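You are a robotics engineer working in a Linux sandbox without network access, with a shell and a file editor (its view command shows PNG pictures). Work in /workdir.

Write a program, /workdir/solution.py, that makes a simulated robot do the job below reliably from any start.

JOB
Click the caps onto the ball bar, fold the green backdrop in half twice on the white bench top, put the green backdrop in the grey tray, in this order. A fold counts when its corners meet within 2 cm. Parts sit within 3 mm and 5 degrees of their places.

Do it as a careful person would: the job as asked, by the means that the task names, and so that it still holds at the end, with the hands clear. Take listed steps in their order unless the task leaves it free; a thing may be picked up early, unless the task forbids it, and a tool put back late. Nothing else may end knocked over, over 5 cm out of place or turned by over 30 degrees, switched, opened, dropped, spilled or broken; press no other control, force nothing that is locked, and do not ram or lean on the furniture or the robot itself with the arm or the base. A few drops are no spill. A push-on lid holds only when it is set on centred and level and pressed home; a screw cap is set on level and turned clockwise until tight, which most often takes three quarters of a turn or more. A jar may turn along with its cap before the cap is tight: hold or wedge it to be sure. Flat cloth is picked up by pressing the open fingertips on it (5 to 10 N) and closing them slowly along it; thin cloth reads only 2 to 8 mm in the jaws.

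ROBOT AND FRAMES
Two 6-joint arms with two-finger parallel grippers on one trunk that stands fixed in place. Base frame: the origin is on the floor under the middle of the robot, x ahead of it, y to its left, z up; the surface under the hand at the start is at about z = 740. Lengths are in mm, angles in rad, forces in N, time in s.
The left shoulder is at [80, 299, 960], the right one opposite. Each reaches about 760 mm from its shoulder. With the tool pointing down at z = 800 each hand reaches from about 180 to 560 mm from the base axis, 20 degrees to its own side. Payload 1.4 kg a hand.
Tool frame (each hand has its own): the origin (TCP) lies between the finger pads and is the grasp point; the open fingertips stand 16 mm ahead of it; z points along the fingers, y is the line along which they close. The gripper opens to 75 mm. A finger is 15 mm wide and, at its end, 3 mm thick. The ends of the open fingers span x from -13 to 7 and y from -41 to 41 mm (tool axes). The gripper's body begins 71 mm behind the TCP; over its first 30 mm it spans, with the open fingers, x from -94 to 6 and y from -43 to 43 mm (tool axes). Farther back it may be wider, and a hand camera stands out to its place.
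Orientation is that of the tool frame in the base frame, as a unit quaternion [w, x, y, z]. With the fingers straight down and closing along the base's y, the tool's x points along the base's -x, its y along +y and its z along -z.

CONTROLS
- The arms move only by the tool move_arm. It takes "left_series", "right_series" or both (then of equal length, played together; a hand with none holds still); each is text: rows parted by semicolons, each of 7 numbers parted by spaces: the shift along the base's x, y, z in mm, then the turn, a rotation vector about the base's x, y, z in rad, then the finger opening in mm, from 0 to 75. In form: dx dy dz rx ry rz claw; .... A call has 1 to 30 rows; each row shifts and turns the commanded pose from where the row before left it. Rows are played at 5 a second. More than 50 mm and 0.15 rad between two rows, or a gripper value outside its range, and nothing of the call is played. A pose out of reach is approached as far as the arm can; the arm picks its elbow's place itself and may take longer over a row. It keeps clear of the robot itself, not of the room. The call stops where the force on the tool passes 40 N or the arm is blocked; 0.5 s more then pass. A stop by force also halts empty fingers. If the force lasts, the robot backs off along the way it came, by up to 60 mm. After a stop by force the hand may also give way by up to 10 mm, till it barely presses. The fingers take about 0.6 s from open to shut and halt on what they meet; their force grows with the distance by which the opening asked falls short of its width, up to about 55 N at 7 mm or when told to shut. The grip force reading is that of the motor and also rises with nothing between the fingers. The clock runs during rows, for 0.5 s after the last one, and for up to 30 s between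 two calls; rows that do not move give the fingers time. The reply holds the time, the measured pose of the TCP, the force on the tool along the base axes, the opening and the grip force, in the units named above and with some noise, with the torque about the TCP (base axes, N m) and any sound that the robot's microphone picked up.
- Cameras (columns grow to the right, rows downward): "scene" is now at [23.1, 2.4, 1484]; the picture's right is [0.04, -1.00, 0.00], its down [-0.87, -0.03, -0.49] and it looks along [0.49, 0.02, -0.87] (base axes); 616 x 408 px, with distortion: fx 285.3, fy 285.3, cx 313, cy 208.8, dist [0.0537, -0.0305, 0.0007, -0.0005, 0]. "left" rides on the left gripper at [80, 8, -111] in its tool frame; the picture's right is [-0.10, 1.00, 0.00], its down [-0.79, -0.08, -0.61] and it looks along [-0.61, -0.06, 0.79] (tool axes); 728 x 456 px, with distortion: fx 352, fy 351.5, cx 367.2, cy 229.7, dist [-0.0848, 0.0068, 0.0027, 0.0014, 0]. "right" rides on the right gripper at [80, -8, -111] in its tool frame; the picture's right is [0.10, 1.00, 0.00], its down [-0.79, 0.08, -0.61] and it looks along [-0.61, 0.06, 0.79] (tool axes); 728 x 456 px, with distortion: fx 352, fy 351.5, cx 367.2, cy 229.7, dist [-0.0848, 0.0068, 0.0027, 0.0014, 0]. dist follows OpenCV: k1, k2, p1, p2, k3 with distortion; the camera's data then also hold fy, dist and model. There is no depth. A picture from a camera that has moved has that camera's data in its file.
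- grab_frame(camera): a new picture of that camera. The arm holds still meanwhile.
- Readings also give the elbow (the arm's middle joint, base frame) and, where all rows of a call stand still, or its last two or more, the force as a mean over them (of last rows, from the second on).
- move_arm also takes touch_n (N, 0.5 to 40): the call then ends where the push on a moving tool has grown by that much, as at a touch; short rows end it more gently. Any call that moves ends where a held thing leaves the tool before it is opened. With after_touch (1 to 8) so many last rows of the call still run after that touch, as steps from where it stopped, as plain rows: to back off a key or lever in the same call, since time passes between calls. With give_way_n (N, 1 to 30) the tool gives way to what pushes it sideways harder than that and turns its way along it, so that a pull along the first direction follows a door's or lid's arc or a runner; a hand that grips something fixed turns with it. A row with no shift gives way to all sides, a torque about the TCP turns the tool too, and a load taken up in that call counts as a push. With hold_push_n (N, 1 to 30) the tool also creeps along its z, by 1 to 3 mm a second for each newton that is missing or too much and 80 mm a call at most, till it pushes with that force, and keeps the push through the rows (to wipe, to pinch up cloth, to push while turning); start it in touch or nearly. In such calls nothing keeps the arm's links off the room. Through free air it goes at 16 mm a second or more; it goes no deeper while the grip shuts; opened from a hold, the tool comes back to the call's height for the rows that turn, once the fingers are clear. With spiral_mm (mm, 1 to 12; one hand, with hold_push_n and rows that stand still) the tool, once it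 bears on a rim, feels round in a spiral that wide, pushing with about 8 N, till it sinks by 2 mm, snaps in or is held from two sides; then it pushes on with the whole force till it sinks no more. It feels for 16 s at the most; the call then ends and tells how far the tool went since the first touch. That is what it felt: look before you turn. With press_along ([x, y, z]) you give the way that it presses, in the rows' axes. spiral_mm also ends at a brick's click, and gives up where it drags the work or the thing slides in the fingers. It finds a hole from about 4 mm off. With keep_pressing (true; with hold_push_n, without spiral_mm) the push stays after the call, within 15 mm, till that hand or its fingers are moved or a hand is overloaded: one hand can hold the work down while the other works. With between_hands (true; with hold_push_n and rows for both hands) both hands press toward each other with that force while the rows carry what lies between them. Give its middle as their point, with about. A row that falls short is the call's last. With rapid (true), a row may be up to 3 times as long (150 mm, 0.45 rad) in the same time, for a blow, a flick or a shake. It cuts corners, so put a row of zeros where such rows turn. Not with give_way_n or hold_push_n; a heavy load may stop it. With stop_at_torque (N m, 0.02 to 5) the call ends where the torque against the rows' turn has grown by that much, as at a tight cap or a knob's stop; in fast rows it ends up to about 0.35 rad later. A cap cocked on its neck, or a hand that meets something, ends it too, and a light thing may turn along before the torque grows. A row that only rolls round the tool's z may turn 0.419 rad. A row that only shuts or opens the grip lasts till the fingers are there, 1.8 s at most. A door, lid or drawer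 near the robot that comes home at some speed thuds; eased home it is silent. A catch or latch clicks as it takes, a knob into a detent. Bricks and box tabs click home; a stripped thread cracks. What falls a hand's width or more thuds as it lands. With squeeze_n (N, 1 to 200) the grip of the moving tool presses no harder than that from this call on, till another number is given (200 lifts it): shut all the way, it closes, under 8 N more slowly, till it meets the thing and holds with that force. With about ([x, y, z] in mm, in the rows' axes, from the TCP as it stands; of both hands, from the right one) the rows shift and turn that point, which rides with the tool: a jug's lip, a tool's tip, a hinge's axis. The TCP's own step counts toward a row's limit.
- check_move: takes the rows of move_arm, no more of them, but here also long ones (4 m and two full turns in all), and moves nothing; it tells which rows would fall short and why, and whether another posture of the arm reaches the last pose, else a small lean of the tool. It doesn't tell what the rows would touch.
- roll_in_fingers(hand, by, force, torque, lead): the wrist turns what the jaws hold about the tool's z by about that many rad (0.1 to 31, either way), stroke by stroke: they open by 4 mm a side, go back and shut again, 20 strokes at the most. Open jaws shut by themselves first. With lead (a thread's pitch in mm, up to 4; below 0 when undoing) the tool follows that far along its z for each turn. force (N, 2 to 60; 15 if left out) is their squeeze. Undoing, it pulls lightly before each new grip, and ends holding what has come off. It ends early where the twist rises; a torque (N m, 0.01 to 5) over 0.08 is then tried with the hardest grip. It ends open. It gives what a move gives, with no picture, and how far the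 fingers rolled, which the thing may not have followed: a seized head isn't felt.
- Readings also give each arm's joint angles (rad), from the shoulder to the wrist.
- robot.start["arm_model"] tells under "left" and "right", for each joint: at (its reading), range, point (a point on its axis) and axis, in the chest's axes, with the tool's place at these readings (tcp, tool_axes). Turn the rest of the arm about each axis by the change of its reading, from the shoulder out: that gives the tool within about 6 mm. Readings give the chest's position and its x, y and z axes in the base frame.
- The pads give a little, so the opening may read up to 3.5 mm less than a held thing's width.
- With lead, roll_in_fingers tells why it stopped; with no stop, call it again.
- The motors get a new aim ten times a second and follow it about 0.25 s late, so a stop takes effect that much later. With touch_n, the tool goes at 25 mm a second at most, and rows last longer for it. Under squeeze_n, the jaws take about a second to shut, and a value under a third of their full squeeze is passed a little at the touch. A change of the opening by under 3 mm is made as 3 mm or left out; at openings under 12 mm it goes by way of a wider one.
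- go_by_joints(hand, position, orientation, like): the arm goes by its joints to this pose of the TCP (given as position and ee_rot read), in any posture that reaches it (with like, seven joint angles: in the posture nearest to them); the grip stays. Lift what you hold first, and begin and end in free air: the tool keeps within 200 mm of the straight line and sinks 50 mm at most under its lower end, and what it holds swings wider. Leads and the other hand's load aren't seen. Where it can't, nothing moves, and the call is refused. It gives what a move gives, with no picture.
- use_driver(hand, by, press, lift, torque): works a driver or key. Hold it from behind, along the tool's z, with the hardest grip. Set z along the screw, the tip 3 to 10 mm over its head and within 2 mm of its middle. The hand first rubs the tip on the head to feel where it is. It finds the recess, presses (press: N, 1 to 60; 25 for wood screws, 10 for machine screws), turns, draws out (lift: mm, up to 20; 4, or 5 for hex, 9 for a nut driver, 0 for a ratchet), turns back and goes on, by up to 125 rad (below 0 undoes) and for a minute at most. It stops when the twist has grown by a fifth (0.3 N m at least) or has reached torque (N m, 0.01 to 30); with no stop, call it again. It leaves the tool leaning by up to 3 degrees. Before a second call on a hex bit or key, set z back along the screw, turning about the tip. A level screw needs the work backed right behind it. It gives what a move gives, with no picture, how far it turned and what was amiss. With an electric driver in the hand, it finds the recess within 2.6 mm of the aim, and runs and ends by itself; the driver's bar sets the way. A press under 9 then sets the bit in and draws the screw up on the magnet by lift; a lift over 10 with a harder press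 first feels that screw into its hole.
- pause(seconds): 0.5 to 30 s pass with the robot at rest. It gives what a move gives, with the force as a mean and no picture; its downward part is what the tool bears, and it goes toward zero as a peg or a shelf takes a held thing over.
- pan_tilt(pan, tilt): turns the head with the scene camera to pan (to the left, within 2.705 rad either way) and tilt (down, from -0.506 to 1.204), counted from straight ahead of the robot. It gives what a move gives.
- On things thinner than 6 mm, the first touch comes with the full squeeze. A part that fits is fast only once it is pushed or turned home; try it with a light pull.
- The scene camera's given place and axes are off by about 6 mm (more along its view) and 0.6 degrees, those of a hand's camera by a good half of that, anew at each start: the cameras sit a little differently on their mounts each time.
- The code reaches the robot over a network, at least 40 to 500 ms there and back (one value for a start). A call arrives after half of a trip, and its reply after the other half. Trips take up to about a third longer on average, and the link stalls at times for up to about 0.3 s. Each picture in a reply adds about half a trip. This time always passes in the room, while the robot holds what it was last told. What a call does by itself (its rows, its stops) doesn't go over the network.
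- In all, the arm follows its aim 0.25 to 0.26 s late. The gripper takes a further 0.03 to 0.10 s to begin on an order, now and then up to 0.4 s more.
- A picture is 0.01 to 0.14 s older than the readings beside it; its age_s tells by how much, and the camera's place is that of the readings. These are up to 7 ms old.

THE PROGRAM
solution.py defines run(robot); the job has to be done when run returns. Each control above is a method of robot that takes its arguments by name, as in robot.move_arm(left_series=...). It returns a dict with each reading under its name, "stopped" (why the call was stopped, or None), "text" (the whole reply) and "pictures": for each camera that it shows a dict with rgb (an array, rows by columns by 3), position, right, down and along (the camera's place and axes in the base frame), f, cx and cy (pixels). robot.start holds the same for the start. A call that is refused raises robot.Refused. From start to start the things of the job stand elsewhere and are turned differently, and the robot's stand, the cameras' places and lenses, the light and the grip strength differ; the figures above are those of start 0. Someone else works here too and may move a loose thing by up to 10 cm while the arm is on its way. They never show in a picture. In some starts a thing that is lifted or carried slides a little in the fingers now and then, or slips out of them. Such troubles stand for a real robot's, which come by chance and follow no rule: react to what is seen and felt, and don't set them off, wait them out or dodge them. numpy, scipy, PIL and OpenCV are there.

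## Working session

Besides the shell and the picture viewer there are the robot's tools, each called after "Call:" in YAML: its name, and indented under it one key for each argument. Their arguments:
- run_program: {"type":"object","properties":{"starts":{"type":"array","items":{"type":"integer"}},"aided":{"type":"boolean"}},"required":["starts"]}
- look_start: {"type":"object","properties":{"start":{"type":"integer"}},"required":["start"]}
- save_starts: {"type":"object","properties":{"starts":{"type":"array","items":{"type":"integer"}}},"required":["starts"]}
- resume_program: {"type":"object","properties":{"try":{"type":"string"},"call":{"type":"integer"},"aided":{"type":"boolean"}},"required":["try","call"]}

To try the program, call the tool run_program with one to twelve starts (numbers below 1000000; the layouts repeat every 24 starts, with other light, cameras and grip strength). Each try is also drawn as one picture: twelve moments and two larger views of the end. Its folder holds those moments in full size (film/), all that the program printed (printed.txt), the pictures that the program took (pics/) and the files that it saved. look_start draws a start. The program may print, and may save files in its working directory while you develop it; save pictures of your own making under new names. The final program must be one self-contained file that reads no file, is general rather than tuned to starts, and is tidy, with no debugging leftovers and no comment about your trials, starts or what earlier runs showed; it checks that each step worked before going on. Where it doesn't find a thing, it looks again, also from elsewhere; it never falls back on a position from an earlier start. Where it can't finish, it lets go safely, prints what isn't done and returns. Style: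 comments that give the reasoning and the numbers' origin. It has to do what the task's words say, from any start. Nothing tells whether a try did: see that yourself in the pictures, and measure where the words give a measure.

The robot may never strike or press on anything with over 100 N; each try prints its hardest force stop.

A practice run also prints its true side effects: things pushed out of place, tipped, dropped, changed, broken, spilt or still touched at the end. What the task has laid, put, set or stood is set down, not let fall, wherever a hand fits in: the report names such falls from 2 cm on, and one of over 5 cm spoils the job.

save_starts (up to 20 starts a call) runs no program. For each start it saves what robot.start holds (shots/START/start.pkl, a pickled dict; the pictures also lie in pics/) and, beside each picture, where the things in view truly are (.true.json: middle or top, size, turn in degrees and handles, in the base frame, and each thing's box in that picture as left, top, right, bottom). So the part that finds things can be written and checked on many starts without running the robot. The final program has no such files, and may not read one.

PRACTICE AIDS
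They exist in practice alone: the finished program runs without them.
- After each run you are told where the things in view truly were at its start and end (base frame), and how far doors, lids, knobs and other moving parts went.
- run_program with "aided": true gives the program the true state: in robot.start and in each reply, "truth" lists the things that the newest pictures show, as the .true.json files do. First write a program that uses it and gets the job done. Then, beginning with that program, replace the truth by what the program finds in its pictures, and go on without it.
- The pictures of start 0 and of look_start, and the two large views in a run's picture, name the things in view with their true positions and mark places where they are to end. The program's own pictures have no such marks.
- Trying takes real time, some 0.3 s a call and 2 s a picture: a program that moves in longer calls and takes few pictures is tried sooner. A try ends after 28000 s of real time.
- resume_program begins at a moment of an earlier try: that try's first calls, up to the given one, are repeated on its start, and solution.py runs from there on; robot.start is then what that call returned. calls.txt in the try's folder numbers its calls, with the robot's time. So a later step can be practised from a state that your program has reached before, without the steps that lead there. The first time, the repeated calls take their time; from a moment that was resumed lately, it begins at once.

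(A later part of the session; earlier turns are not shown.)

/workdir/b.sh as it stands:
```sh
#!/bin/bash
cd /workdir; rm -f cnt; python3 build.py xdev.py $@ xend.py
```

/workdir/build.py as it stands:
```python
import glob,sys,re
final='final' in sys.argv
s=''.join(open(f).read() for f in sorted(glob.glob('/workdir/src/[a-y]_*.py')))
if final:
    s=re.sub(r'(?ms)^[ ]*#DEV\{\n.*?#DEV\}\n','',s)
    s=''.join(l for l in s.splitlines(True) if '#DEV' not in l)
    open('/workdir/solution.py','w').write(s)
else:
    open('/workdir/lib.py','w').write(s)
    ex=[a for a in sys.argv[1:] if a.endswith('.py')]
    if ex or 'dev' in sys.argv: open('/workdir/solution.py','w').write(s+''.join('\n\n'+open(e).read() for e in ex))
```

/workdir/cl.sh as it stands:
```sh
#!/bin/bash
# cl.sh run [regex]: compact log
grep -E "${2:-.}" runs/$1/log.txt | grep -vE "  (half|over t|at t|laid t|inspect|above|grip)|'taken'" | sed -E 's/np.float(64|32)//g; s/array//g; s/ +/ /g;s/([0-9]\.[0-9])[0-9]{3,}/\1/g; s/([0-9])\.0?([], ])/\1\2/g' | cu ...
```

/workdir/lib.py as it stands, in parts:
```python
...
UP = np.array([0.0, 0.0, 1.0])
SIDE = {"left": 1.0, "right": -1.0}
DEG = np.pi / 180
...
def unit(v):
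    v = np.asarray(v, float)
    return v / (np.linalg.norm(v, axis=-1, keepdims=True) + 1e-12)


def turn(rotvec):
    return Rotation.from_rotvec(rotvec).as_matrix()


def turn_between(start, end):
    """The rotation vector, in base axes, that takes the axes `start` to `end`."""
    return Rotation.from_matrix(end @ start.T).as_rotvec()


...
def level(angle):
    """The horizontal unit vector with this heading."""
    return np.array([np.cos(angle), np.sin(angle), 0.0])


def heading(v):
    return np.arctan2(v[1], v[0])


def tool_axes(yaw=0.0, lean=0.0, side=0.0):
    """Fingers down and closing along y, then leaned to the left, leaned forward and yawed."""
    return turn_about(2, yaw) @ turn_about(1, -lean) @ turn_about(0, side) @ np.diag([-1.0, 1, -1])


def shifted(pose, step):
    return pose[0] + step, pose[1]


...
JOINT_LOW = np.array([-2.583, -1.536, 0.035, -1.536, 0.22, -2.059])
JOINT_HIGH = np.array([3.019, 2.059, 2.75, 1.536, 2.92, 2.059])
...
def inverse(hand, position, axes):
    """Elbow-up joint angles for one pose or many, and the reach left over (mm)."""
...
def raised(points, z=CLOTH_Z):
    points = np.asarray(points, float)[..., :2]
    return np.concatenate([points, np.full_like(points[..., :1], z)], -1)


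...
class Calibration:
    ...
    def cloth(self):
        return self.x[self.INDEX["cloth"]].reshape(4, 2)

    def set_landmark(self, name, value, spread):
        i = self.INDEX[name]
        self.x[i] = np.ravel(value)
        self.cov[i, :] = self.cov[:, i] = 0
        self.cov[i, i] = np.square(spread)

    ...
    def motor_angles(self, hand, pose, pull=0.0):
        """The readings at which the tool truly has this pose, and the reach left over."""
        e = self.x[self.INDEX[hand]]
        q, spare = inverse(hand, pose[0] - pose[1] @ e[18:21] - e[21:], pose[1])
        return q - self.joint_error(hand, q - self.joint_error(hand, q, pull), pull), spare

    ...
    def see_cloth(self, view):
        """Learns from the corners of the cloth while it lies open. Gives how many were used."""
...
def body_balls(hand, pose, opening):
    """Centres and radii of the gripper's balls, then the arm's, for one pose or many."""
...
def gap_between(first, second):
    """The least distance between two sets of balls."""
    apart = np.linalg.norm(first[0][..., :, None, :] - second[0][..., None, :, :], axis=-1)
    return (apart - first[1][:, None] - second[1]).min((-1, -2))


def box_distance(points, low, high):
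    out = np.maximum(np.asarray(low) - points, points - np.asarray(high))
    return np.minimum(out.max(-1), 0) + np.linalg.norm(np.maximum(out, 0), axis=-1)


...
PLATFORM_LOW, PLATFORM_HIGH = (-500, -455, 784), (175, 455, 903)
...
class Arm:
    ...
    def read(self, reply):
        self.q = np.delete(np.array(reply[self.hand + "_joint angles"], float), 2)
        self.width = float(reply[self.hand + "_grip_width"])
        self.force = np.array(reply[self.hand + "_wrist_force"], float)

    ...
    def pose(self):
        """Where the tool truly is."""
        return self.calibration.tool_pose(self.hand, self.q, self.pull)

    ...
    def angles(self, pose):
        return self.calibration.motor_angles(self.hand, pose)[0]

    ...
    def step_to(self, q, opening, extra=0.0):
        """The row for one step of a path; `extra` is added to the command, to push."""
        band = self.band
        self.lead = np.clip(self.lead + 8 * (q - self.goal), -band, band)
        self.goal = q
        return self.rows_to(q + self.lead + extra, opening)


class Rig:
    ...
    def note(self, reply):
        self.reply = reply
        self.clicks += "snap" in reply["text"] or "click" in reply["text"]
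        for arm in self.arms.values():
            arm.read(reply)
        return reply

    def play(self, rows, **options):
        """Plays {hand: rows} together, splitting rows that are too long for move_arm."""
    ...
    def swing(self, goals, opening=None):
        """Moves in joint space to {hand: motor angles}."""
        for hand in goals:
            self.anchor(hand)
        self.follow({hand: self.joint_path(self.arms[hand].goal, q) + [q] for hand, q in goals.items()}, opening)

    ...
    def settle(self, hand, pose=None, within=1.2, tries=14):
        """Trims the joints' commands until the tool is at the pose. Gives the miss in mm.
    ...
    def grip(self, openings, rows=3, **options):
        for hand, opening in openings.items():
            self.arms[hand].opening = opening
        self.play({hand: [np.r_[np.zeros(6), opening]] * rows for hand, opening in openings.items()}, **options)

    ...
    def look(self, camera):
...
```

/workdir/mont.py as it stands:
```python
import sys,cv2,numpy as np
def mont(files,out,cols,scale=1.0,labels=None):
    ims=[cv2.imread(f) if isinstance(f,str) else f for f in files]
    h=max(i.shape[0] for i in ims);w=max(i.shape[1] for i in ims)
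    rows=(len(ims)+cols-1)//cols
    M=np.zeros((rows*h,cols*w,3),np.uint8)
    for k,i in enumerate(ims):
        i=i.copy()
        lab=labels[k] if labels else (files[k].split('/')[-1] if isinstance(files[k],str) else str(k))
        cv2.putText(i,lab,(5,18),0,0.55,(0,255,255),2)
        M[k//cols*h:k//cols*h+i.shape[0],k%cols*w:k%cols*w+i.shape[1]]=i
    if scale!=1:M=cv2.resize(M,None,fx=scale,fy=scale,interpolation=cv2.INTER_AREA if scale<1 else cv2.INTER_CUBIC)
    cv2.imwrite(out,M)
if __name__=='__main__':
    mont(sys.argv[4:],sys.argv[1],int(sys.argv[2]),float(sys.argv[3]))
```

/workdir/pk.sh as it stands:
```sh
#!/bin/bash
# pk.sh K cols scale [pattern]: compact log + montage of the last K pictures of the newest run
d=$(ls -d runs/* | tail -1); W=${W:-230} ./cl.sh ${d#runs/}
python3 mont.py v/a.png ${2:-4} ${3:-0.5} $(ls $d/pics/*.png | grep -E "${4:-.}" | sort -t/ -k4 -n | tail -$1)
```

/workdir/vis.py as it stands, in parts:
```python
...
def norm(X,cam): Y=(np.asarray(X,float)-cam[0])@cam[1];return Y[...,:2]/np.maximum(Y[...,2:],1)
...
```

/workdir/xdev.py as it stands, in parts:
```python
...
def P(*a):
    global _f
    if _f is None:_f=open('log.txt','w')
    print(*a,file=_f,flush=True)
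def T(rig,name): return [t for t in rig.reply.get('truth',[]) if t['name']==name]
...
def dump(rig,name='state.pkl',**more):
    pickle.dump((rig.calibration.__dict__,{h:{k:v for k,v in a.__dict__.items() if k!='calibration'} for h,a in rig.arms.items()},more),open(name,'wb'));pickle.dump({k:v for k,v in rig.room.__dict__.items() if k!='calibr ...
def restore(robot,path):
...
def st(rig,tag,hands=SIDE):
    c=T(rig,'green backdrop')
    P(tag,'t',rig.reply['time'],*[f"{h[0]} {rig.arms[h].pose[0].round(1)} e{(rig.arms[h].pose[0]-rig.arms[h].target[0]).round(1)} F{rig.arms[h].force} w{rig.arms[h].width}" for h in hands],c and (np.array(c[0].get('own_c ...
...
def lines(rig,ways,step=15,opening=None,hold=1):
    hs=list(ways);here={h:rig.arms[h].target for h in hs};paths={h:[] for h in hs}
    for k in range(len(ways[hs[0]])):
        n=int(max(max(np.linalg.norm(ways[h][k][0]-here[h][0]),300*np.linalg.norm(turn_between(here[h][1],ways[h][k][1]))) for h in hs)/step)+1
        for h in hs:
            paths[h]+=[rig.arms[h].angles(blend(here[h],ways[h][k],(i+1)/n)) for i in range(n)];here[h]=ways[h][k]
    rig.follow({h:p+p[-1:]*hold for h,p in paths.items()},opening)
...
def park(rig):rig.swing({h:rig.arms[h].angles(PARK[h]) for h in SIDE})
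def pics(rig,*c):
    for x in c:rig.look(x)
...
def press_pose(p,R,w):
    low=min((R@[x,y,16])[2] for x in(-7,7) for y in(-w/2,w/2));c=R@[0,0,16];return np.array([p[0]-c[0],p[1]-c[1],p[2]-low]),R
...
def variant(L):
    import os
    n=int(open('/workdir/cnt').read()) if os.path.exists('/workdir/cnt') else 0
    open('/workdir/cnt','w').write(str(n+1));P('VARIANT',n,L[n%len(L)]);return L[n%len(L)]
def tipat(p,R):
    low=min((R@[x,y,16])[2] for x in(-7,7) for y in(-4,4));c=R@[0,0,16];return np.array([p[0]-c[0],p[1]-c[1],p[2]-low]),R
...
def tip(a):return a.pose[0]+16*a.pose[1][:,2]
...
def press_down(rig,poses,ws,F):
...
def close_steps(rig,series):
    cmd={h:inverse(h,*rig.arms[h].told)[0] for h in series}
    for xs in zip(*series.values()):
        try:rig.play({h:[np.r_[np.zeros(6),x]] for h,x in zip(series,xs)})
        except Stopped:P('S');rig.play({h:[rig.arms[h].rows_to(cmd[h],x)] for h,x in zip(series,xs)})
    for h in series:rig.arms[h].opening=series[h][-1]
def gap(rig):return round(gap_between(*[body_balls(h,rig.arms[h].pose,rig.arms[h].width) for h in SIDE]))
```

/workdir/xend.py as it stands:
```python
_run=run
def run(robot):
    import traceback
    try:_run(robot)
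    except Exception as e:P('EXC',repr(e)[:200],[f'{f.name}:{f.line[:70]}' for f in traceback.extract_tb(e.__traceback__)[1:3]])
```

```bash
cd /workdir
cat > x51.py <<'EOF'
def tc(rig):
    t=T(rig,'green backdrop')[0];K=np.array(t['corners']);C=np.array(t['own_corners'])
    k=[np.linalg.norm((K-C[i])[:,:2],axis=1).argmin() for i in(0,1)];rest=[i for i in range(4) if i not in k];rest.sort(key=lambda i:K[i,1])
    return K[k+rest]
def run(robot):
    wn,d,deep,tilt=variant([(26,20,13,12)]);F=13
    rig=restore(robot,'/workdir/runs/092_start0/state.pkl');cal=rig.calibration
    C=cloth(rig);K=tc(rig);P(K);r=rig.arms['right'];l=rig.arms['left'];v=unit(C[0]-C[1]);v[2]=0;u=np.cross(v,UP);yaw=heading(u)
    K[:2]=C[:2];cal.set_landmark('cloth',K[:,:2],[.7]*4+[6]*4)
    N=raised(C[:2].mean(0),742);Rn=tool_axes(yaw+np.pi,-36*DEG)
    p0=press_pose(N+(d+4)*u,Rn,75)
    for h,dv in((200,0),(120,0),(70,60),(70,-60)):
        p=shifted(p0,h*UP+dv*v)
        rig.swing({'right':r.angles(p)},opening=75);pre=r.pose;vw=rig.look('right');k=cal.see_cloth(vw)
        P(h,k,getattr(vw,'cloth_fit',0),r.pose[0]-pre[0],turn_between(pre[1],r.pose[1])/DEG,r.goal)
    lines(rig,{'right':[shifted(p0,40*UP)]})
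    p=press_down(rig,{'right':p0},{'right':75},F)['right'];pics(rig,'right')
    close_steps(rig,{'right':np.linspace(75,wn,7)[1:]});st(rig,'shut',['right']);pics(rig,'right')
    p=(r.pose[0],p[1]);P('centre',(tip(r)-N)@v,(tip(r)-N)@u)
    lines(rig,{'right':[shifted(p,10*UP),shifted(p,40*UP-15*u)]},step=5);pics(rig,'right')
    wi=30;Rt=turn(tilt*DEG*u)@Rn
    def at(s,t,z,w):
        "inner finger's leading corner s past the edge, t left of the middle; lowest corner z high"
        c=Rt@[7,w/2,16];assert (Rt@[0,1,0])@v<0
        low=(Rt@[-7,w/2+3,16])[2];q=N+s*u+t*v-c;q[2]=740+z-low;return q,Rt
    lines(rig,{'right':[at(-20,-2,40,wi),at(-12,-2,10,wi),at(-8,-2,2,wi)]},step=8,opening=wi);P(rig.settle('right',at(-8,-2,2,wi),1.0));pics(rig,'right')
    dump(rig,u=u,v=v,N=N,yaw=yaw,Rt=Rt);P('dumped',rig.reply['time'])
    lines(rig,{'right':[at(deep,-2,2,wi)]},step=3);P(rig.settle('right',at(deep,-2,2,wi),1.5,tries=2));pics(rig,'right');st(rig,'in',['right'])
    ws=[26,22,18,14,0,0,0]
    try:rig.play({'right':[r.step_to(r.angles(at(deep,-2+(wi-max(k,2))*.15,3,max(k-2,2))),k) for k in ws]})
    except Stopped:rig.grip({'right':0},rows=1)
    st(rig,'clamp',['right']);pics(rig,'right')
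    tn=tip(r);Rt=turn(25*DEG*u)@Rn
    lines(rig,{'right':[(tn+6*UP-16*Rt[:,2],Rt)]},step=10);st(rig,'tilt',['right']);pics(rig,'right')
    C=cloth(rig);P('mid',(C[:2].mean(0)-N)@v,(C[:2].mean(0)-N)@u)
    pm=press_pose(N+138*u,tool_axes(yaw,21*DEG),50)
    rig.swing({'left':l.angles(shifted(pm,np.array([30,100,60])))},opening=50);lines(rig,{'left':[shifted(pm,25*UP)]});P('gap',gap(rig));pics(rig,'left')
    dump(rig,'clamped.pkl',u=u,v=v,N=N,yaw=yaw,Rt=Rt)
EOF
./b.sh x51.py
```

```text
(no output)
```

Call:
resume_program:
  try: "092_start0"
  call: 86
  aided: true

```text
start 0: the program ran to its end; ended at 200 s after 45 calls; force stops 0; side effects: bd cloth is still touched; picture: runs/099_start0/film.png
truly, at the start (base frame, mm): sphere cap middle [653.0, 451.0, 759.0], turned -31.0 degrees; sphere cap middle [361.0, 394.0, 759.0], turned 169.0 degrees; sphere cap middle [281.0, 362.0, 759.0], turned -144.0 degrees; sphere cap middle [476.0, 379.0, 759.0], turned 149.0 degrees; green backdrop middle [440.0, 44.0, 741.0], its own corners [[278.0, 225.0, 741.0], [296.0, -154.0, 741.0], [604.0, -137.0, 741.0], [582.0, 241.0, 742.0]], 98% lying open; white bench top top [498.0, -295.0, 740.0], turned -90.0 degrees; tray top [412.0, -342.0, 744.0], turned -90.0 degrees; ball bar middle [383.0, 290.0, 771.0], turned -90.0 degrees; grey tray middle [412.0, -342.0, 752.0], turned -90.0 degrees
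truly, at the end (base frame, mm): sphere cap middle [653.0, 451.0, 759.0], turned -31.0 degrees; sphere cap middle [361.0, 394.0, 759.0], turned 169.0 degrees; sphere cap middle [281.0, 362.0, 759.0], turned -144.0 degrees; sphere cap middle [476.0, 379.0, 759.0], turned 149.0 degrees; green backdrop middle [464.0, 49.0, 744.0], its own corners [[416.0, 228.0, 741.0], [335.0, -82.0, 742.0], [341.0, -84.0, 741.0], [426.0, 227.0, 741.0]], 47% lying open; white bench top top [498.0, -295.0, 740.0], turned -90.0 degrees; tray top [412.0, -342.0, 744.0], turned -90.0 degrees; ball bar middle [383.0, 290.0, 771.0], turned -90.0 degrees; grey tray middle [412.0, -342.0, 752.0], turned -90.0 degrees
```

```bash
cd /workdir; ./pk.sh 9 3 0.6
```

```text
VARIANT 0 (26, 20, 13, 12)
[[ 453 254 741]
 [ 351 -121 742]
 [ 499 -155 752]
 [ 596 209 753]]
200 3 (3, (4.6)) [ 0.63 -1.27 -0.32] [ 0.02 -0.04 -0.16] [ 1.04 0.73 1.15 1.07 2.14 -1.9 ]
120 4 (4, (20.9)) [ 1.05 -0.3 -3.43] [-0.05 0.36 -0.01] [ 1.04 0.81 1.34 0.8 2.14 -1.9 ]
70 2 (2, (2.9)) [-0.01 0.01 -0.63] [ 0.03 -0.01 -0.07] [ 1.08 1.15 0.89 0.93 2.15 -1.87]
70 1 (1, (4.3)) [-0.13 0.96 -0.22] [-0.03 0.07 0.08] [ 1.01 0.69 1.78 0.46 2.14 -1.95]
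press right [ 0.35 1.94 -1.07] [-0.45 -0.72 0.17] 16.9
shut t 171.4 r [417.8 65.9 758.8] e[ 2.5 2.7 -0.8] F[-2.4 -5.7 15.1] w24.8 ([[425, 234, 741], [336, -80, 742], [342, -82, 741], [434, 232, 741]], 769, 0.46)
centre 3.5 25.0
2.0
dumped 185.0
5.6
in t 189.4 r [407.9 75.6 763.8] e[ 5.3 -1.9 1.2] F[-2.1 -2.9 4.8] w30.3 ([[424, 233, 741], [335, -82, 742], [341, -84, 741], [433, 231, 741]], 774, 0.47)
clamp t 191.5 r [406.2 71.5 763.9] e[7.6 2.3 4.4] F[ 3.1 8.5 -0.1] w1.7 ([[419, 229, 741], [335, -82, 742], [341, -84, 741], [429, 229, 741]], 778, 0.47)
tilt t 193.8 r [403.1 68.6 764.7] e[-1.1 -0.9 -3.7] F[ 2.3 6.3 -3.7] w1.7 ([[416, 228, 741], [335, -82, 742], [341, -84, 741], [426, 227, 741]], 779, 0.47)
mid -0.6 -27.2
gap 34
```

View /workdir/v/a.png

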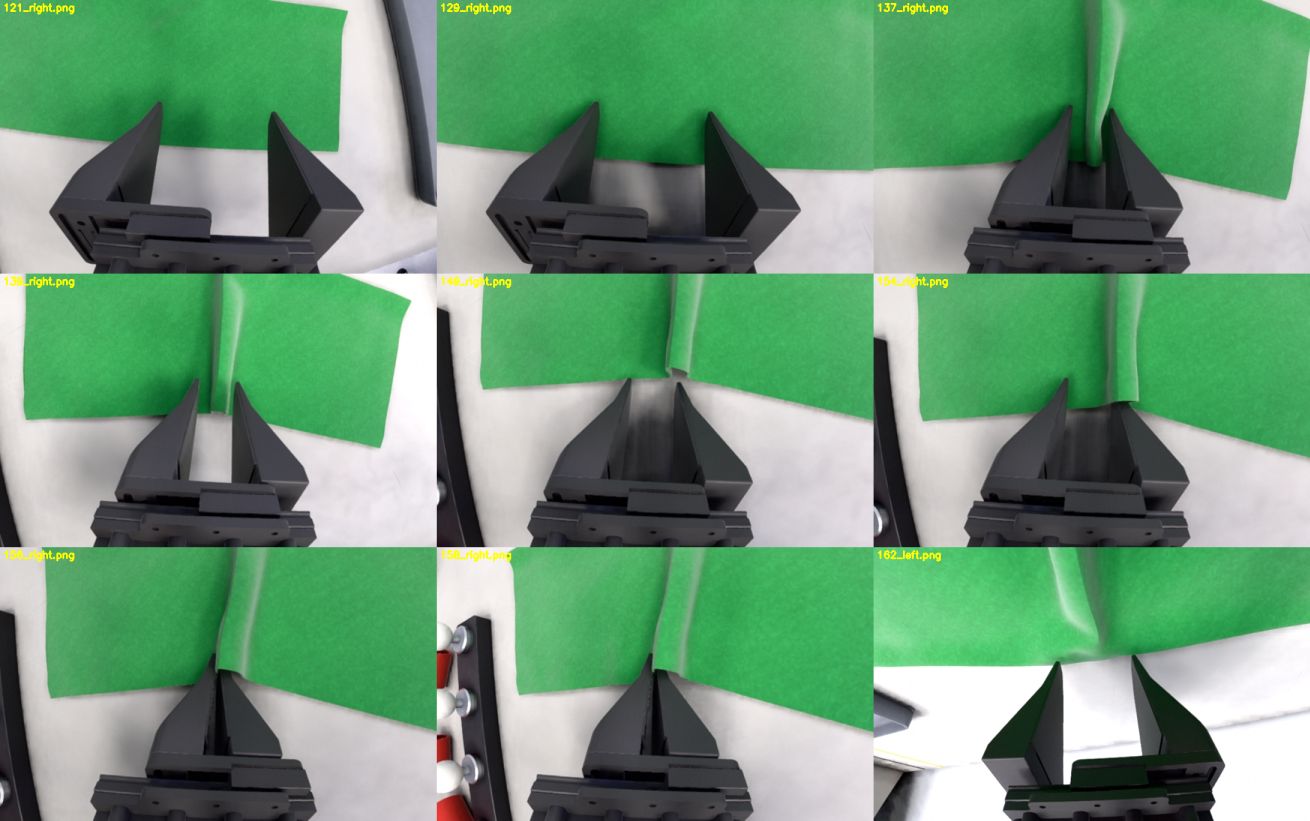

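```bash
cd /workdir; tail -2 runs/099_start0/calls.txt | cut -c1-150
cat > x52.py <<'EOF'
def run(robot):
    wm,F,dm,off=variant([(50,12,142,0)])
    rig=restore(robot,'/workdir/runs/099_start0/clamped.pkl');cal=rig.calibration;globals().update(rig.more)
    r=rig.arms['right'];l=rig.arms['left'];P(T(rig,'green backdrop')[0]['corners'])
    pm=press_pose(N+dm*u+off*v,tool_axes(yaw,21*DEG),wm)
    press_down(rig,{'left':pm},{'left':wm},F);pics(rig,'left');P('gap',gap(rig))
    close_steps(rig,{'left':list(np.linspace(wm,15,5)[1:])+[0]});st(rig,'shut');pics(rig,'left','right')
    tn,tm=tip(r),tip(l);P('tips',(tn-N)@u,(tn-N)@v,(tm-N)@u,(tm-N)@v,tn[2],tm[2]);dump(rig,'held.pkl',u=u,v=v,N=N,yaw=yaw,Rt=Rt)
    span=(tm-tn)@u+2;Rn=tool_axes(yaw+np.pi,-36*DEG);Rm=tool_axes(yaw,21*DEG)
    def at(t,z,sn=25,sm=-15,s=0):
        return {'right':tipat(raised(tn+(t-(tn-N)@v)*v+s*u,741+z),turn(sn*DEG*u)@Rn),'left':tipat(raised(tn+(t-(tn-N)@v)*v+(span+s)*u,741+z+5),turn(sm*DEG*u)@Rm)}
    def go(*W,step=15):
        P([[(lambda q,sp:(round(sp),round(100*min((q-JOINT_LOW).min(),(JOINT_HIGH-q).min()))))(*cal.motor_angles(h,w[h])) for h in SIDE]+[round(gap_between(*[body_balls(h,w[h],2) for h in SIDE]))] for w in W])
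        lines(rig,{h:[w[h] for w in W] for h in SIDE},step=step)
    def ln(t):rig.note(robot.pause(seconds=.5));C=cloth(rig);P(t,'L',C[0]-C[3],'R',C[1]-C[2],'RL',C[2]-C[3],np.linalg.norm(C-tip(l),axis=1).round(),np.linalg.norm(C-tip(r),axis=1).round(),(tip(l)-tip(r)).round(),r.width,l.width)
    h=185;t0=120
    go(at(0,30,25,-5),at(t0,h),step=14);ln('top');pics(rig,'scene')
    go(at(t0-10,h-15),at(t0-100,h-45),step=10);ln('ramp')
    go(at(t0-100-h+75,28,30,-18),at(t0-100-h+53,6,35,-18));ln('down');pics(rig,'left','right')
    rig.grip({'right':14,'left':22},rows=1)
    lines(rig,{'right':[shifted(r.target,-25*u),shifted(r.target,-35*u+60*UP)],'left':[shifted(l.target,-20*v+5*UP),shifted(l.target,-20*v+70*UP)]},step=8);ln('up');pics(rig,'left','right')
    C=cloth(rig)[:,:2];P('WORST',np.linalg.norm(C-C[:,None],axis=2).max().round())
    park(rig);pics(rig,'scene');dump(rig)
EOF
./b.sh x52.py
```

```text
130 199.7 s move_arm
131 199.8 s grab_frame
```

Call:
resume_program:
  try: "099_start0"
  call: 131
  aided: true

```text
start 0: the program ran to its end; ended at 220 s after 14 calls; force stops 0; side effects: bd cloth is still touched; picture: runs/100_start0/film.png
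truly, at the start (base frame, mm): sphere cap middle [653.0, 451.0, 759.0], turned -31.0 degrees; sphere cap middle [361.0, 394.0, 759.0], turned 169.0 degrees; sphere cap middle [281.0, 362.0, 759.0], turned -144.0 degrees; sphere cap middle [476.0, 379.0, 759.0], turned 149.0 degrees; green backdrop middle [440.0, 44.0, 741.0], its own corners [[278.0, 225.0, 741.0], [296.0, -154.0, 741.0], [604.0, -137.0, 741.0], [582.0, 241.0, 742.0]], 98% lying open; white bench top top [498.0, -295.0, 740.0], turned -90.0 degrees; tray top [412.0, -342.0, 744.0], turned -90.0 degrees; ball bar middle [383.0, 290.0, 771.0], turned -90.0 degrees; grey tray middle [412.0, -342.0, 752.0], turned -90.0 degrees
truly, at the end (base frame, mm): sphere cap middle [653.0, 451.0, 759.0], turned -31.0 degrees; sphere cap middle [361.0, 394.0, 759.0], turned 169.0 degrees; sphere cap middle [281.0, 362.0, 759.0], turned -144.0 degrees; sphere cap middle [476.0, 379.0, 759.0], turned 149.0 degrees; green backdrop middle [523.0, 125.0, 810.0], its own corners [[452.0, 193.0, 741.0], [456.0, 70.0, 741.0], [487.0, 76.0, 741.0], [494.0, 174.0, 741.0]], 15% lying open; white bench top top [498.0, -295.0, 740.0], turned -90.0 degrees; tray top [412.0, -342.0, 744.0], turned -90.0 degrees; ball bar middle [383.0, 290.0, 771.0], turned -90.0 degrees
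```

```bash
cd /workdir; ./pk.sh 9 3 0.6
```

```text
VARIANT 0 (50, 12, 142, 0)
[[565, 218, 754], [416, 228, 741], [335, -82, 742], [471, -150, 752]]
press left [-3.32 -0.37 -1.47] [ 0.21 0.52 -0.22] 17.7
gap 23
shut t 215.6 l [530.1 29.4 758 ] e[-4.4 -3.1 -2.9] F[-2.5 1.7 16.9] w6.5 r [404 66.6 765.2] e[-0.2 -3 -3.2] F[ 1.1 5 -3 ] w1.7 ([[444, 226, 741], [355, -90, 742], [361, -90, 741], [454, 224, 741]], 780, 0.44)
tips 11.3 5.8 139 -2.2 753.3 743.0
[[(35, 86), (170, 20), 27], [(1, 23), (30, 26), 7]]
 REPLY 220 ['left hand out of reach, approached as far as the arm can: row 18 (row 18: the arm would meet the other arm; short by 7 mm and 0 rad)', 'right hand out of reach, approached as far as the arm can: row 18 (row 18: the ar
EXC Stopped('stopped in row 18 (left hand): the arm was blocked (forearm on the other arm); the commanded pose is now the measured one') ["run:go(at(0,30,25,-5),at(t0,h),step=14);ln('top');pics(rig,'scene')", 'go:lines(rig,{h:[w[h
```

View /workdir/v/a.png

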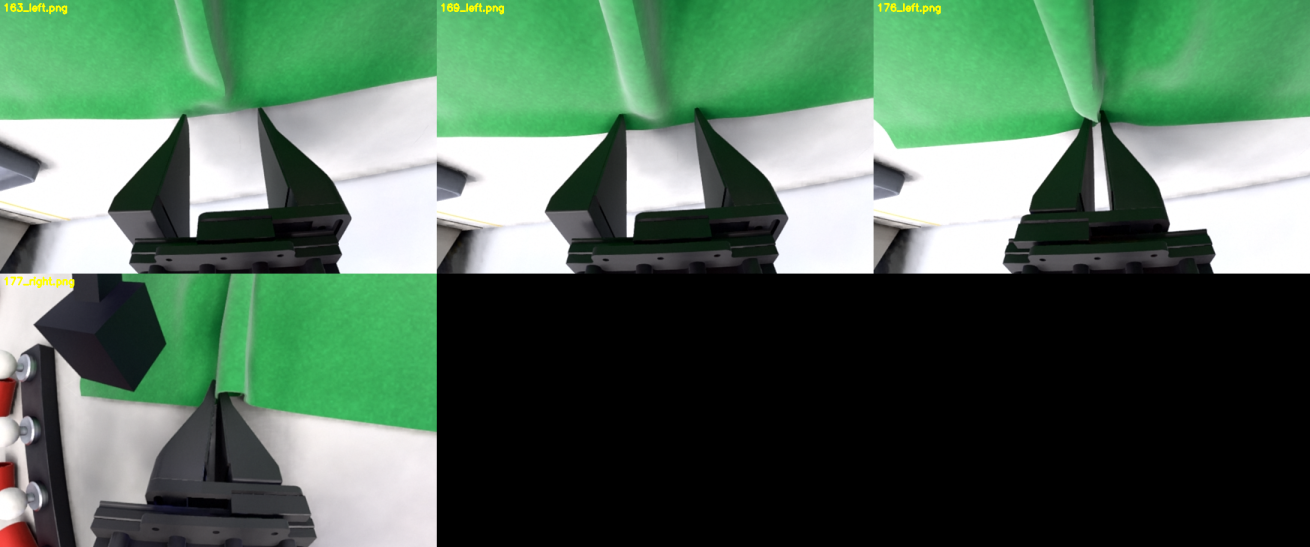

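```bash
cd /workdir; python3 build.py
cat > t37.py <<'EOF'
from lib import *
exec(open('xdev.py').read())
import itertools
def marg(h,p):
    q,sp=inverse(h,*p);return min(sp-10,100*min((q-JOINT_LOW).min(),(JOINT_HIGH-q).min())+15)
def plat(h,p):
    c,r=body_balls(h,p,2);return (box_distance(c,PLATFORM_LOW,PLATFORM_HIGH)-r).min()+15
def best(x,y,z,psi,ml,lag):
    u=level(psi*DEG);c=np.array([x,y,741+z]);A=[];B=[]
    for sn in(0,15,30,45):
        p=tipat(c-65*u,turn(sn*DEG*level((psi-lag)*DEG))@tool_axes((psi-lag)*DEG+np.pi,-36*DEG));A.append((min(marg('right',p),plat('right',p)),body_balls('right',p,2),sn))
    for sm in(0,-15,-30,-45):
        p=tipat(c+65*u,turn(sm*DEG*u)@tool_axes(psi*DEG,ml*DEG));B.append((marg('left',p),body_balls('left',p,4),sm))
    return max((round(min(a[0],b[0],gap_between(a[1],b[1]))),a[2],b[2]) for a in A for b in B)
for ml in(21,35):
  for psi,lag in((-15,0),(0,15),(20,35),(40,55)):
    for x in(450,):
      for z in(185,8):
        print(ml,psi,lag,x,z,[best(x,y,z,psi,ml,lag) for y in(200,150,100,50,0,-50,-100,-150)])
EOF
python3 t37.py
```

```text
21 -15 0 450 185 [(48, 45, -15), (52, 45, -45), (51, 45, -45), (47, 45, -45), (39, 45, -45), (23, 45, -45), (3, 45, -45), (-21, 45, -45)]
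21 -15 0 450 8 [(22, 30, 0), (39, 15, -45), (39, 15, -45), (38, 15, -45), (36, 15, -45), (28, 15, -30), (18, 15, -45), (3, 15, -45)]
21 0 15 450 185 [(57, 45, -30), (53, 45, -30), (50, 45, -30), (45, 45, -30), (40, 45, -30), (33, 45, -45), (22, 45, -45), (11, 45, -45)]
21 0 15 450 8 [(20, 30, 0), (36, 15, -45), (36, 15, -45), (35, 15, -45), (33, 15, -45), (25, 15, -45), (15, 15, -30), (2, 15, -30)]
21 20 35 450 185 [(51, 45, -45), (51, 45, -45), (47, 45, -45), (42, 45, -30), (36, 45, -30), (29, 45, -30), (18, 45, -30), (7, 45, -45)]
21 20 35 450 8 [(24, 15, 0), (27, 0, 0), (27, 0, 0), (27, 0, 0), (25, 0, 0), (20, 15, -45), (9, 15, -45), (-6, 15, -30)]
21 40 55 450 185 [(28, 45, -45), (28, 45, -45), (28, 45, -45), (28, 45, -45), (28, 45, -45), (24, 45, -30), (13, 45, -30), (0, 45, -30)]
21 40 55 450 8 [(22, 15, 0), (25, 0, 0), (25, 0, 0), (25, 0, 0), (23, 0, 0), (11, 30, -45), (4, 30, -15), (-9, 30, -15)]
35 -15 0 450 185 [(38, 45, -45), (38, 45, -45), (38, 45, -45), (38, 45, -45), (38, 45, -45), (35, 45, -30), (26, 45, -30), (15, 45, -45)]
35 -15 0 450 8 [(22, 30, -30), (28, 15, -45), (28, 15, -45), (28, 15, -45), (28, 15, -45), (28, 15, -45), (18, 15, -45), (6, 15, -30)]
35 0 15 450 185 [(32, 45, -45), (32, 45, -45), (32, 45, -45), (32, 45, -45), (32, 45, -45), (32, 45, -45), (22, 45, -30), (11, 45, -30)]
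35 0 15 450 8 [(20, 30, -30), (19, 15, -45), (19, 15, -45), (19, 15, -45), (19, 15, -45), (19, 15, -45), (15, 15, -45), (2, 15, -30)]
35 20 35 450 185 [(18, 45, -45), (18, 45, -45), (18, 45, -45), (18, 45, -45), (18, 45, -45), (18, 45, -45), (18, 45, -45), (7, 45, -30)]
35 20 35 450 8 [(12, 30, -45), (12, 30, -45), (12, 30, -45), (12, 30, -45), (10, 30, -45), (4, 30, -30), (3, 15, -45), (-6, 15, -30)]
35 40 55 450 185 [(3, 45, -15), (3, 45, -15), (3, 45, -15), (3, 45, -15), (3, 45, -15), (3, 45, -15), (3, 45, -30), (0, 45, -30)]
35 40 55 450 8 [(3, 45, -15), (3, 45, -15), (3, 45, -15), (3, 45, -15), (0, 45, 0), (-1, 0, 0), (-5, 30, -45), (-9, 30, -30)]
```

```bash
cd /workdir; grep -n "" runs/100_start0/calls.txt | tail -4
cat > x53.py <<'EOF'
def run(robot):
    h,t0,ex=variant([(190,120,2)])
    rig=restore(robot,'/workdir/runs/100_start0/held.pkl');cal=rig.calibration;globals().update(rig.more)
    r=rig.arms['right'];l=rig.arms['left']
    tn,tm=tip(r),tip(l)
    span=(tm-tn)@u+ex;Rn=tool_axes(yaw+np.pi,-36*DEG);Rm=tool_axes(yaw,21*DEG)
    def at(t,z,sn=45,sm=-35,s=0):
        return {'right':tipat(raised(tn+(t-(tn-N)@v)*v+s*u,741+z),turn(sn*DEG*u)@Rn),'left':tipat(raised(tn+(t-(tn-N)@v)*v+(span+s)*u,741+z+5),turn(sm*DEG*u)@Rm)}
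    def go(*W,step=15):
        P([[(lambda q,sp:(round(sp),round(100*min((q-JOINT_LOW).min(),(JOINT_HIGH-q).min()))))(*cal.motor_angles(h,w[h])) for h in SIDE]+[round(gap_between(*[body_balls(h,w[h],2) for h in SIDE]))] for w in W])
        lines(rig,{h:[w[h] for w in W] for h in SIDE},step=step)
    def ln(t):rig.note(robot.pause(seconds=.5));C=cloth(rig);P(t,'L',C[0]-C[3],'R',C[1]-C[2],'RL',C[2]-C[3],np.linalg.norm(C-tip(l),axis=1).round(),np.linalg.norm(C-tip(r),axis=1).round(),(tip(l)-tip(r)).round(),r.width,l.width)
    go(at(0,30,25,-15),at(t0,h,s=-15),step=14);ln('top');pics(rig,'scene','right')
    go(at(t0-10,h-15,s=-12),at(t0-100,h-45),step=10);ln('ramp')
    go(at(t0-100-h+75,28,28,-35,35),at(t0-100-h+53,6,25,-35,40));ln('down');pics(rig,'left','right')
    rig.grip({'right':14,'left':22},rows=1)
    lines(rig,{'right':[shifted(r.target,-22*u+3*UP),shifted(r.target,-25*u+60*UP)],'left':[shifted(l.target,-5*v+20*UP),shifted(l.target,70*UP)]},step=8);ln('up');pics(rig,'left','right')
    C=cloth(rig)[:,:2];P('WORST',np.linalg.norm(C-C[:,None],axis=2).max().round())
    park(rig);pics(rig,'scene');dump(rig)
EOF
./b.sh x53.py
```

```text
142:142 215.6 s move_arm
143:143 215.7 s grab_frame
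144:144 215.8 s grab_frame
145:145 220.0 s move_arm
```

Call:
resume_program:
  try: "100_start0"
  call: 144
  aided: true

```text
start 0: the program ran to its end; ended at 248 s after 18 calls; force stops 0; side effects: none; picture: runs/101_start0/film.png
truly, at the start (base frame, mm): sphere cap middle [653.0, 451.0, 759.0], turned -31.0 degrees; sphere cap middle [361.0, 394.0, 759.0], turned 169.0 degrees; sphere cap middle [281.0, 362.0, 759.0], turned -144.0 degrees; sphere cap middle [476.0, 379.0, 759.0], turned 149.0 degrees; green backdrop middle [440.0, 44.0, 741.0], its own corners [[278.0, 225.0, 741.0], [296.0, -154.0, 741.0], [604.0, -137.0, 741.0], [582.0, 241.0, 742.0]], 98% lying open; white bench top top [498.0, -295.0, 740.0], turned -90.0 degrees; tray top [412.0, -342.0, 744.0], turned -90.0 degrees; ball bar middle [383.0, 290.0, 771.0], turned -90.0 degrees; grey tray middle [412.0, -342.0, 752.0], turned -90.0 degrees
truly, at the end (base frame, mm): sphere cap middle [653.0, 451.0, 759.0], turned -31.0 degrees; sphere cap middle [361.0, 394.0, 759.0], turned 169.0 degrees; sphere cap middle [281.0, 362.0, 759.0], turned -144.0 degrees; sphere cap middle [476.0, 379.0, 759.0], turned 149.0 degrees; green backdrop middle [522.0, -11.0, 747.0], its own corners [[450.0, 98.0, 741.0], [461.0, 81.0, 741.0], [519.0, 43.0, 741.0], [554.0, 112.0, 741.0]], 30% lying open; white bench top top [498.0, -295.0, 740.0], turned -90.0 degrees; tray top [412.0, -342.0, 744.0], turned -90.0 degrees; hexagon post middle [351.0, -546.0, 776.0], turned -90.0 degrees; hexagon post middle [409.0, -546.0, 776.0], turned -90.0 degrees; hexagon post middle [351.0, -604.0, 776.0], turned -90.0 degrees; hexagon post middle [467.0, -546.0, 776.0], turned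 -90.0 degrees; grey tray middle [412.0, -342.0, 752.0], turned -90.0 degrees; ball bar middle [383.0, 290.0, 771.0], turned -90.0 degrees; hexagon post middle [409.0, -604.0, 776.0], turned -90.0 degrees; post holder middle [438.0, -575.0, 747.0], turned -90.0 degrees; hexagon post middle [467.0, -604.0, 776.0], turned -90.0 degrees
```

```bash
cd /workdir; ./pk.sh 7 3 0.6
```

```text
VARIANT 0 (190, 120, 2)
[[(45, 96), (170, 20), 31], [(14, 39), (91, 32), 71]]
top L [-92 24 31] R [-69 48 15] RL [ 1 -66 0] [216 211 204 201] [162 178 220 207] [119 -31 5] 1.7 2.7
[[(20, 48), (104, 32), 71], [(34, 75), (195, 26), 71]]
ramp L [-95 -25 0] R [-61 32 0] RL [-12 -83 0] [211 190 157 187] [152 146 163 187] [121 -30 7] 1.7 2.7
[[(16, 73), (259, 5), 51], [(8, 59), (267, 0), 48]]
down L [-102 -12 0] R [-58 38 0] RL [-34 -67 0] [214 195 140 204] [157 143 141 213] [127 -37 10] 1.7 2.7
up L [-104 -14 0] R [-58 38 0] RL [-35 -69 0] [223 204 155 217] [175 164 170 239] [146 -37 6] 13.9 21.8
WORST 105.0
```

View /workdir/v/a.png

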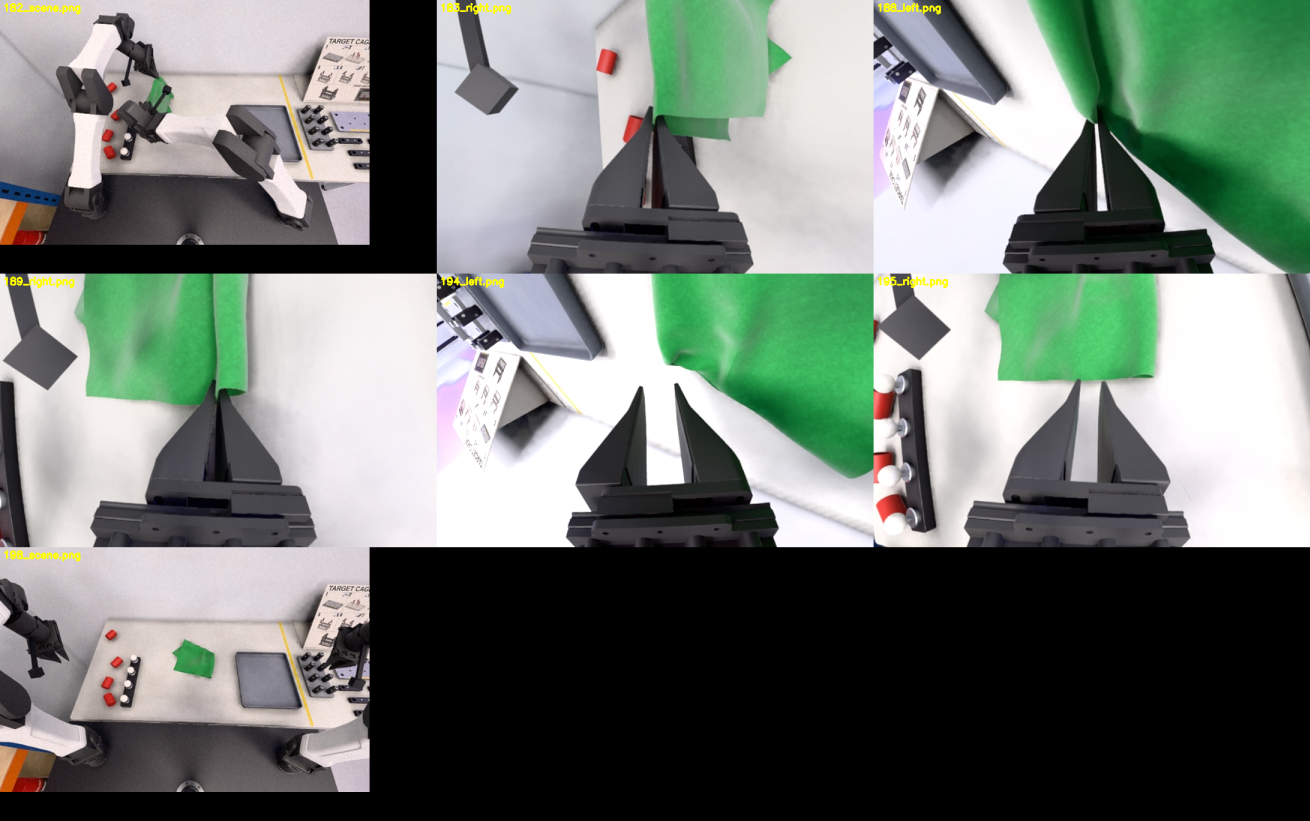

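```bash
cd /workdir; cat > cr.py <<'EOF'
import sys,cv2,numpy as np
x0,y0,x1,y1,s,cols=[float(a) for a in sys.argv[1:7]];ims=[]
for f in sys.argv[7:]:
    im=cv2.imread(f)[int(y0):int(y1),int(x0):int(x1)];im=cv2.resize(im,None,fx=s,fy=s,interpolation=cv2.INTER_CUBIC)
    im=(255*(im/255.)**.7).astype(np.uint8);cv2.putText(im,f.split('/')[-1][:-4],(2,12),0,.45,(0,0,255),1);ims.append(im)
cols=int(cols)
while len(ims)%cols:ims.append(ims[0]*0)
cv2.imwrite('/workdir/v/a.png',np.vstack([np.hstack(ims[i:i+cols]) for i in range(0,len(ims),cols)]))
EOF
python3 cr.py 300 110 460 250 2.6 3 runs/099_start0/pics/{149,154,156,158}_right.png runs/101_start0/pics/{183,189}_right.png
```

```text
(no output)
```

View /workdir/v/a.png

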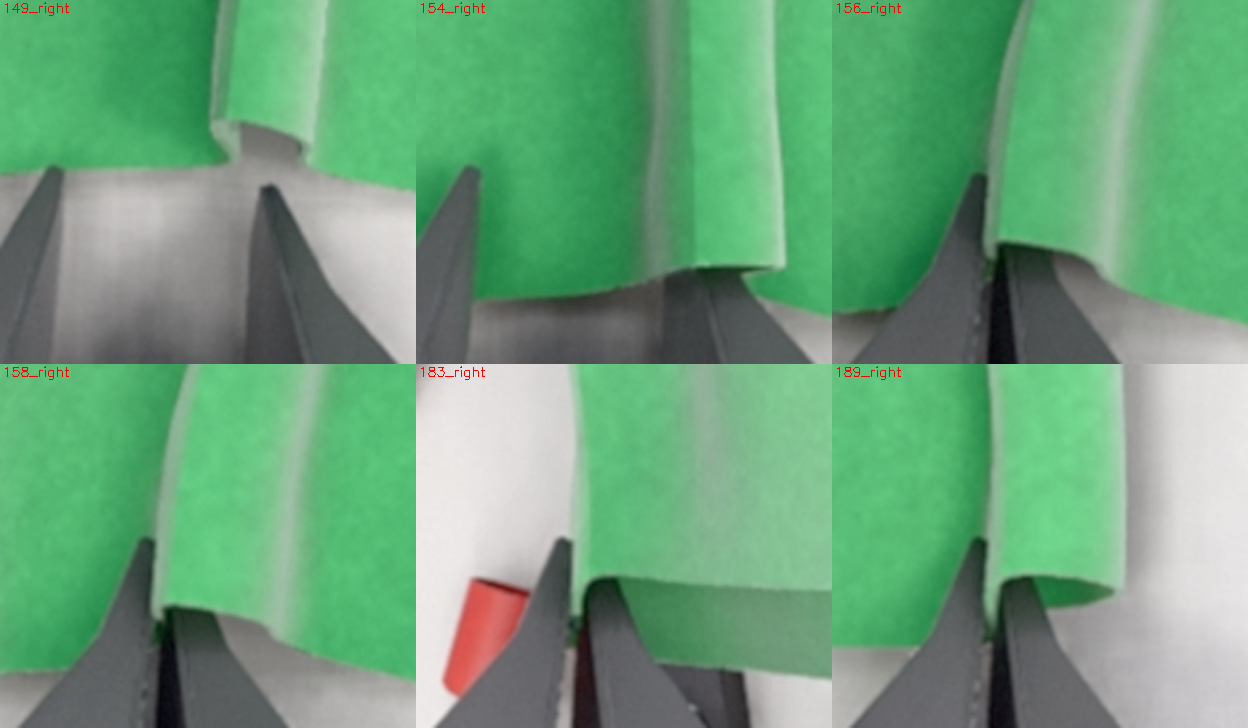

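```bash
cd /workdir; grep -E "^(shut|hang|ramp|down|end)" runs/092_start0/log.txt runs/083_start0/log.txt | sed -E 's/e\[[^]]*\] F\[[^]]*\]//g' | cut -c1-250; cat x40.py
```

```text
runs/092_start0/log.txt:shut t 113.4 l [433.8 218.9 755. ]  w4.1 r [ 448.7 -130.6  760. ]  w4.8 ([[297, 231, 741], [314, -157, 741], [590, -143, 741], [572, 241, 742]], 759.0, 0.93)
runs/092_start0/log.txt:hang t 119.8 l [379.4 250.  929.4]  w2.0 r [293.  -83.6 927.2]  w2.0 ([[392, 271, 774], [293, -102, 769], [302, -103, 769], [402, 264, 776]], 925.0, 0.12)
runs/092_start0/log.txt:ramp t 123.0 l [462.2 228.7 864.7]  w2.0 r [ 371.3 -104.9  864.5]  w2.0 ([[393, 267, 749], [299, -107, 742], [306, -107, 741], [410, 263, 741]], 858.0, 0.31)
runs/092_start0/log.txt:down t 126.5 l [554.  205.5 768.1]  w2.0 r [ 463.7 -130.7  767.4]  w2.0 ([[432, 261, 741], [327, -113, 742], [334, -113, 741], [440, 257, 741]], 759.0, 0.5)
runs/092_start0/log.txt:end t 139.9 l [328.3 440.7 997.4]  w20.1 r [ 330.7 -439.8  998.9]  w20.1 ([[453, 254, 741], [351, -121, 742], [358, -121, 741], [461, 250, 741]], 755.0, 0.51)
runs/083_start0/log.txt:shut t 113.4 l [433.8 218.9 755. ]  w4.1 r [ 448.7 -130.6  760. ]  w4.8 ([[297, 231, 741], [314, -157, 741], [590, -143, 741], [572, 241, 742]], 760.0, 0.93)
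runs/083_start0/log.txt:hang t 119.3 l [557.3 213.3 926.9]  w2.0 r [ 558.2 -132.1  924.7]  w2.0 ([[568, 233, 768], [558, -151, 768], [579, -153, 771], [577, 227, 772]], 919.0, 0.13)
runs/083_start0/log.txt:ramp t 122.5 l [470.5 216.1 859. ]  w2.0 r [ 472.4 -135.1  857.6]  w2.0 ([[556, 235, 741], [560, -152, 741], [563, -152, 743], [558, 231, 742]], 853.0, 0.33)
runs/083_start0/log.txt:down t 126.5 l [368.6 216.4 760.4]  w2.0 r [ 370.8 -136.2  760. ]  w2.0 ([[518, 235, 741], [523, -153, 741], [523, -152, 742], [518, 232, 743]], 754.0, 0.5)
runs/083_start0/log.txt:end t 135.4 l [328.7 440.4 999.6]  w29.9 r [ 330.6 -439.4  997.3]  w30.3 ([[518, 235, 741], [523, -153, 741], [523, -152, 742], [518, 232, 743]], 747.0, 0.5)
def run(robot):
    off=2
    rig=restore(robot,'/workdir/runs/017_start0/state.pkl');cal=rig.calibration
    C=cloth(rig);w=40;L=308
    u=unit(C[2]+C[3]-C[0]-C[1]);u[2]=0;v=np.cross(UP,u);yaw=heading(u)
    def R(h,lean,yaw=0):return turn_about(1,-lean*DEG)@tool_axes(yaw-SIDE[h]*np.pi/2)
    g={h:raised(C[0 if h=='left' else 1]+(L/2+off)*u-SIDE[h]*v*14) for h in SIDE}
    top_pinch(rig,{h:press_pose(g[h],R(h,0,yaw),w) for h in SIDE},w)
    span=np.linalg.norm(rig.arms['left'].pose[0]-rig.arms['right'].pose[0])-2;y0=40;x0=382
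    def at(x,z,lean):return {h:tip_pose(np.array([x,y0+SIDE[h]*span/2,741+z]),R(h,lean)) for h in SIDE}
    def go(*W,step=20):lines(rig,{h:[w[h] for w in W] for h in SIDE},step=step)
    lines(rig,{h:[shifted(rig.arms[h].target,30*UP)] for h in SIDE})
    go(at(x0+L/2,L/2,20),at(x0+L/2+30,L/2+20,22));rig.note(robot.pause(seconds=1));st(rig,'hang')
    C=cloth(rig);P(*[np.linalg.norm(C-tip(rig.arms[h]),axis=1).round() for h in SIDE])
    go(at(x0+L/2+20,L/2,22),at(x0+L/2-55,L/2-45,22),step=10);st(rig,'ramp')
    go(at(x0+25,28,25))
    go(at(x0,8,35),step=10);st(rig,'down')
    rig.grip({h:30 for h in SIDE},rows=1)
    lines(rig,{h:[shifted(rig.arms[h].target,np.array([-25,0,25.])),shifted(rig.arms[h].target,np.array([-25,0,90.]))] for h in SIDE})
    park(rig);rig.note(robot.pause(seconds=.5));st(rig,'end');dump(rig);pics(rig,'scene')
```

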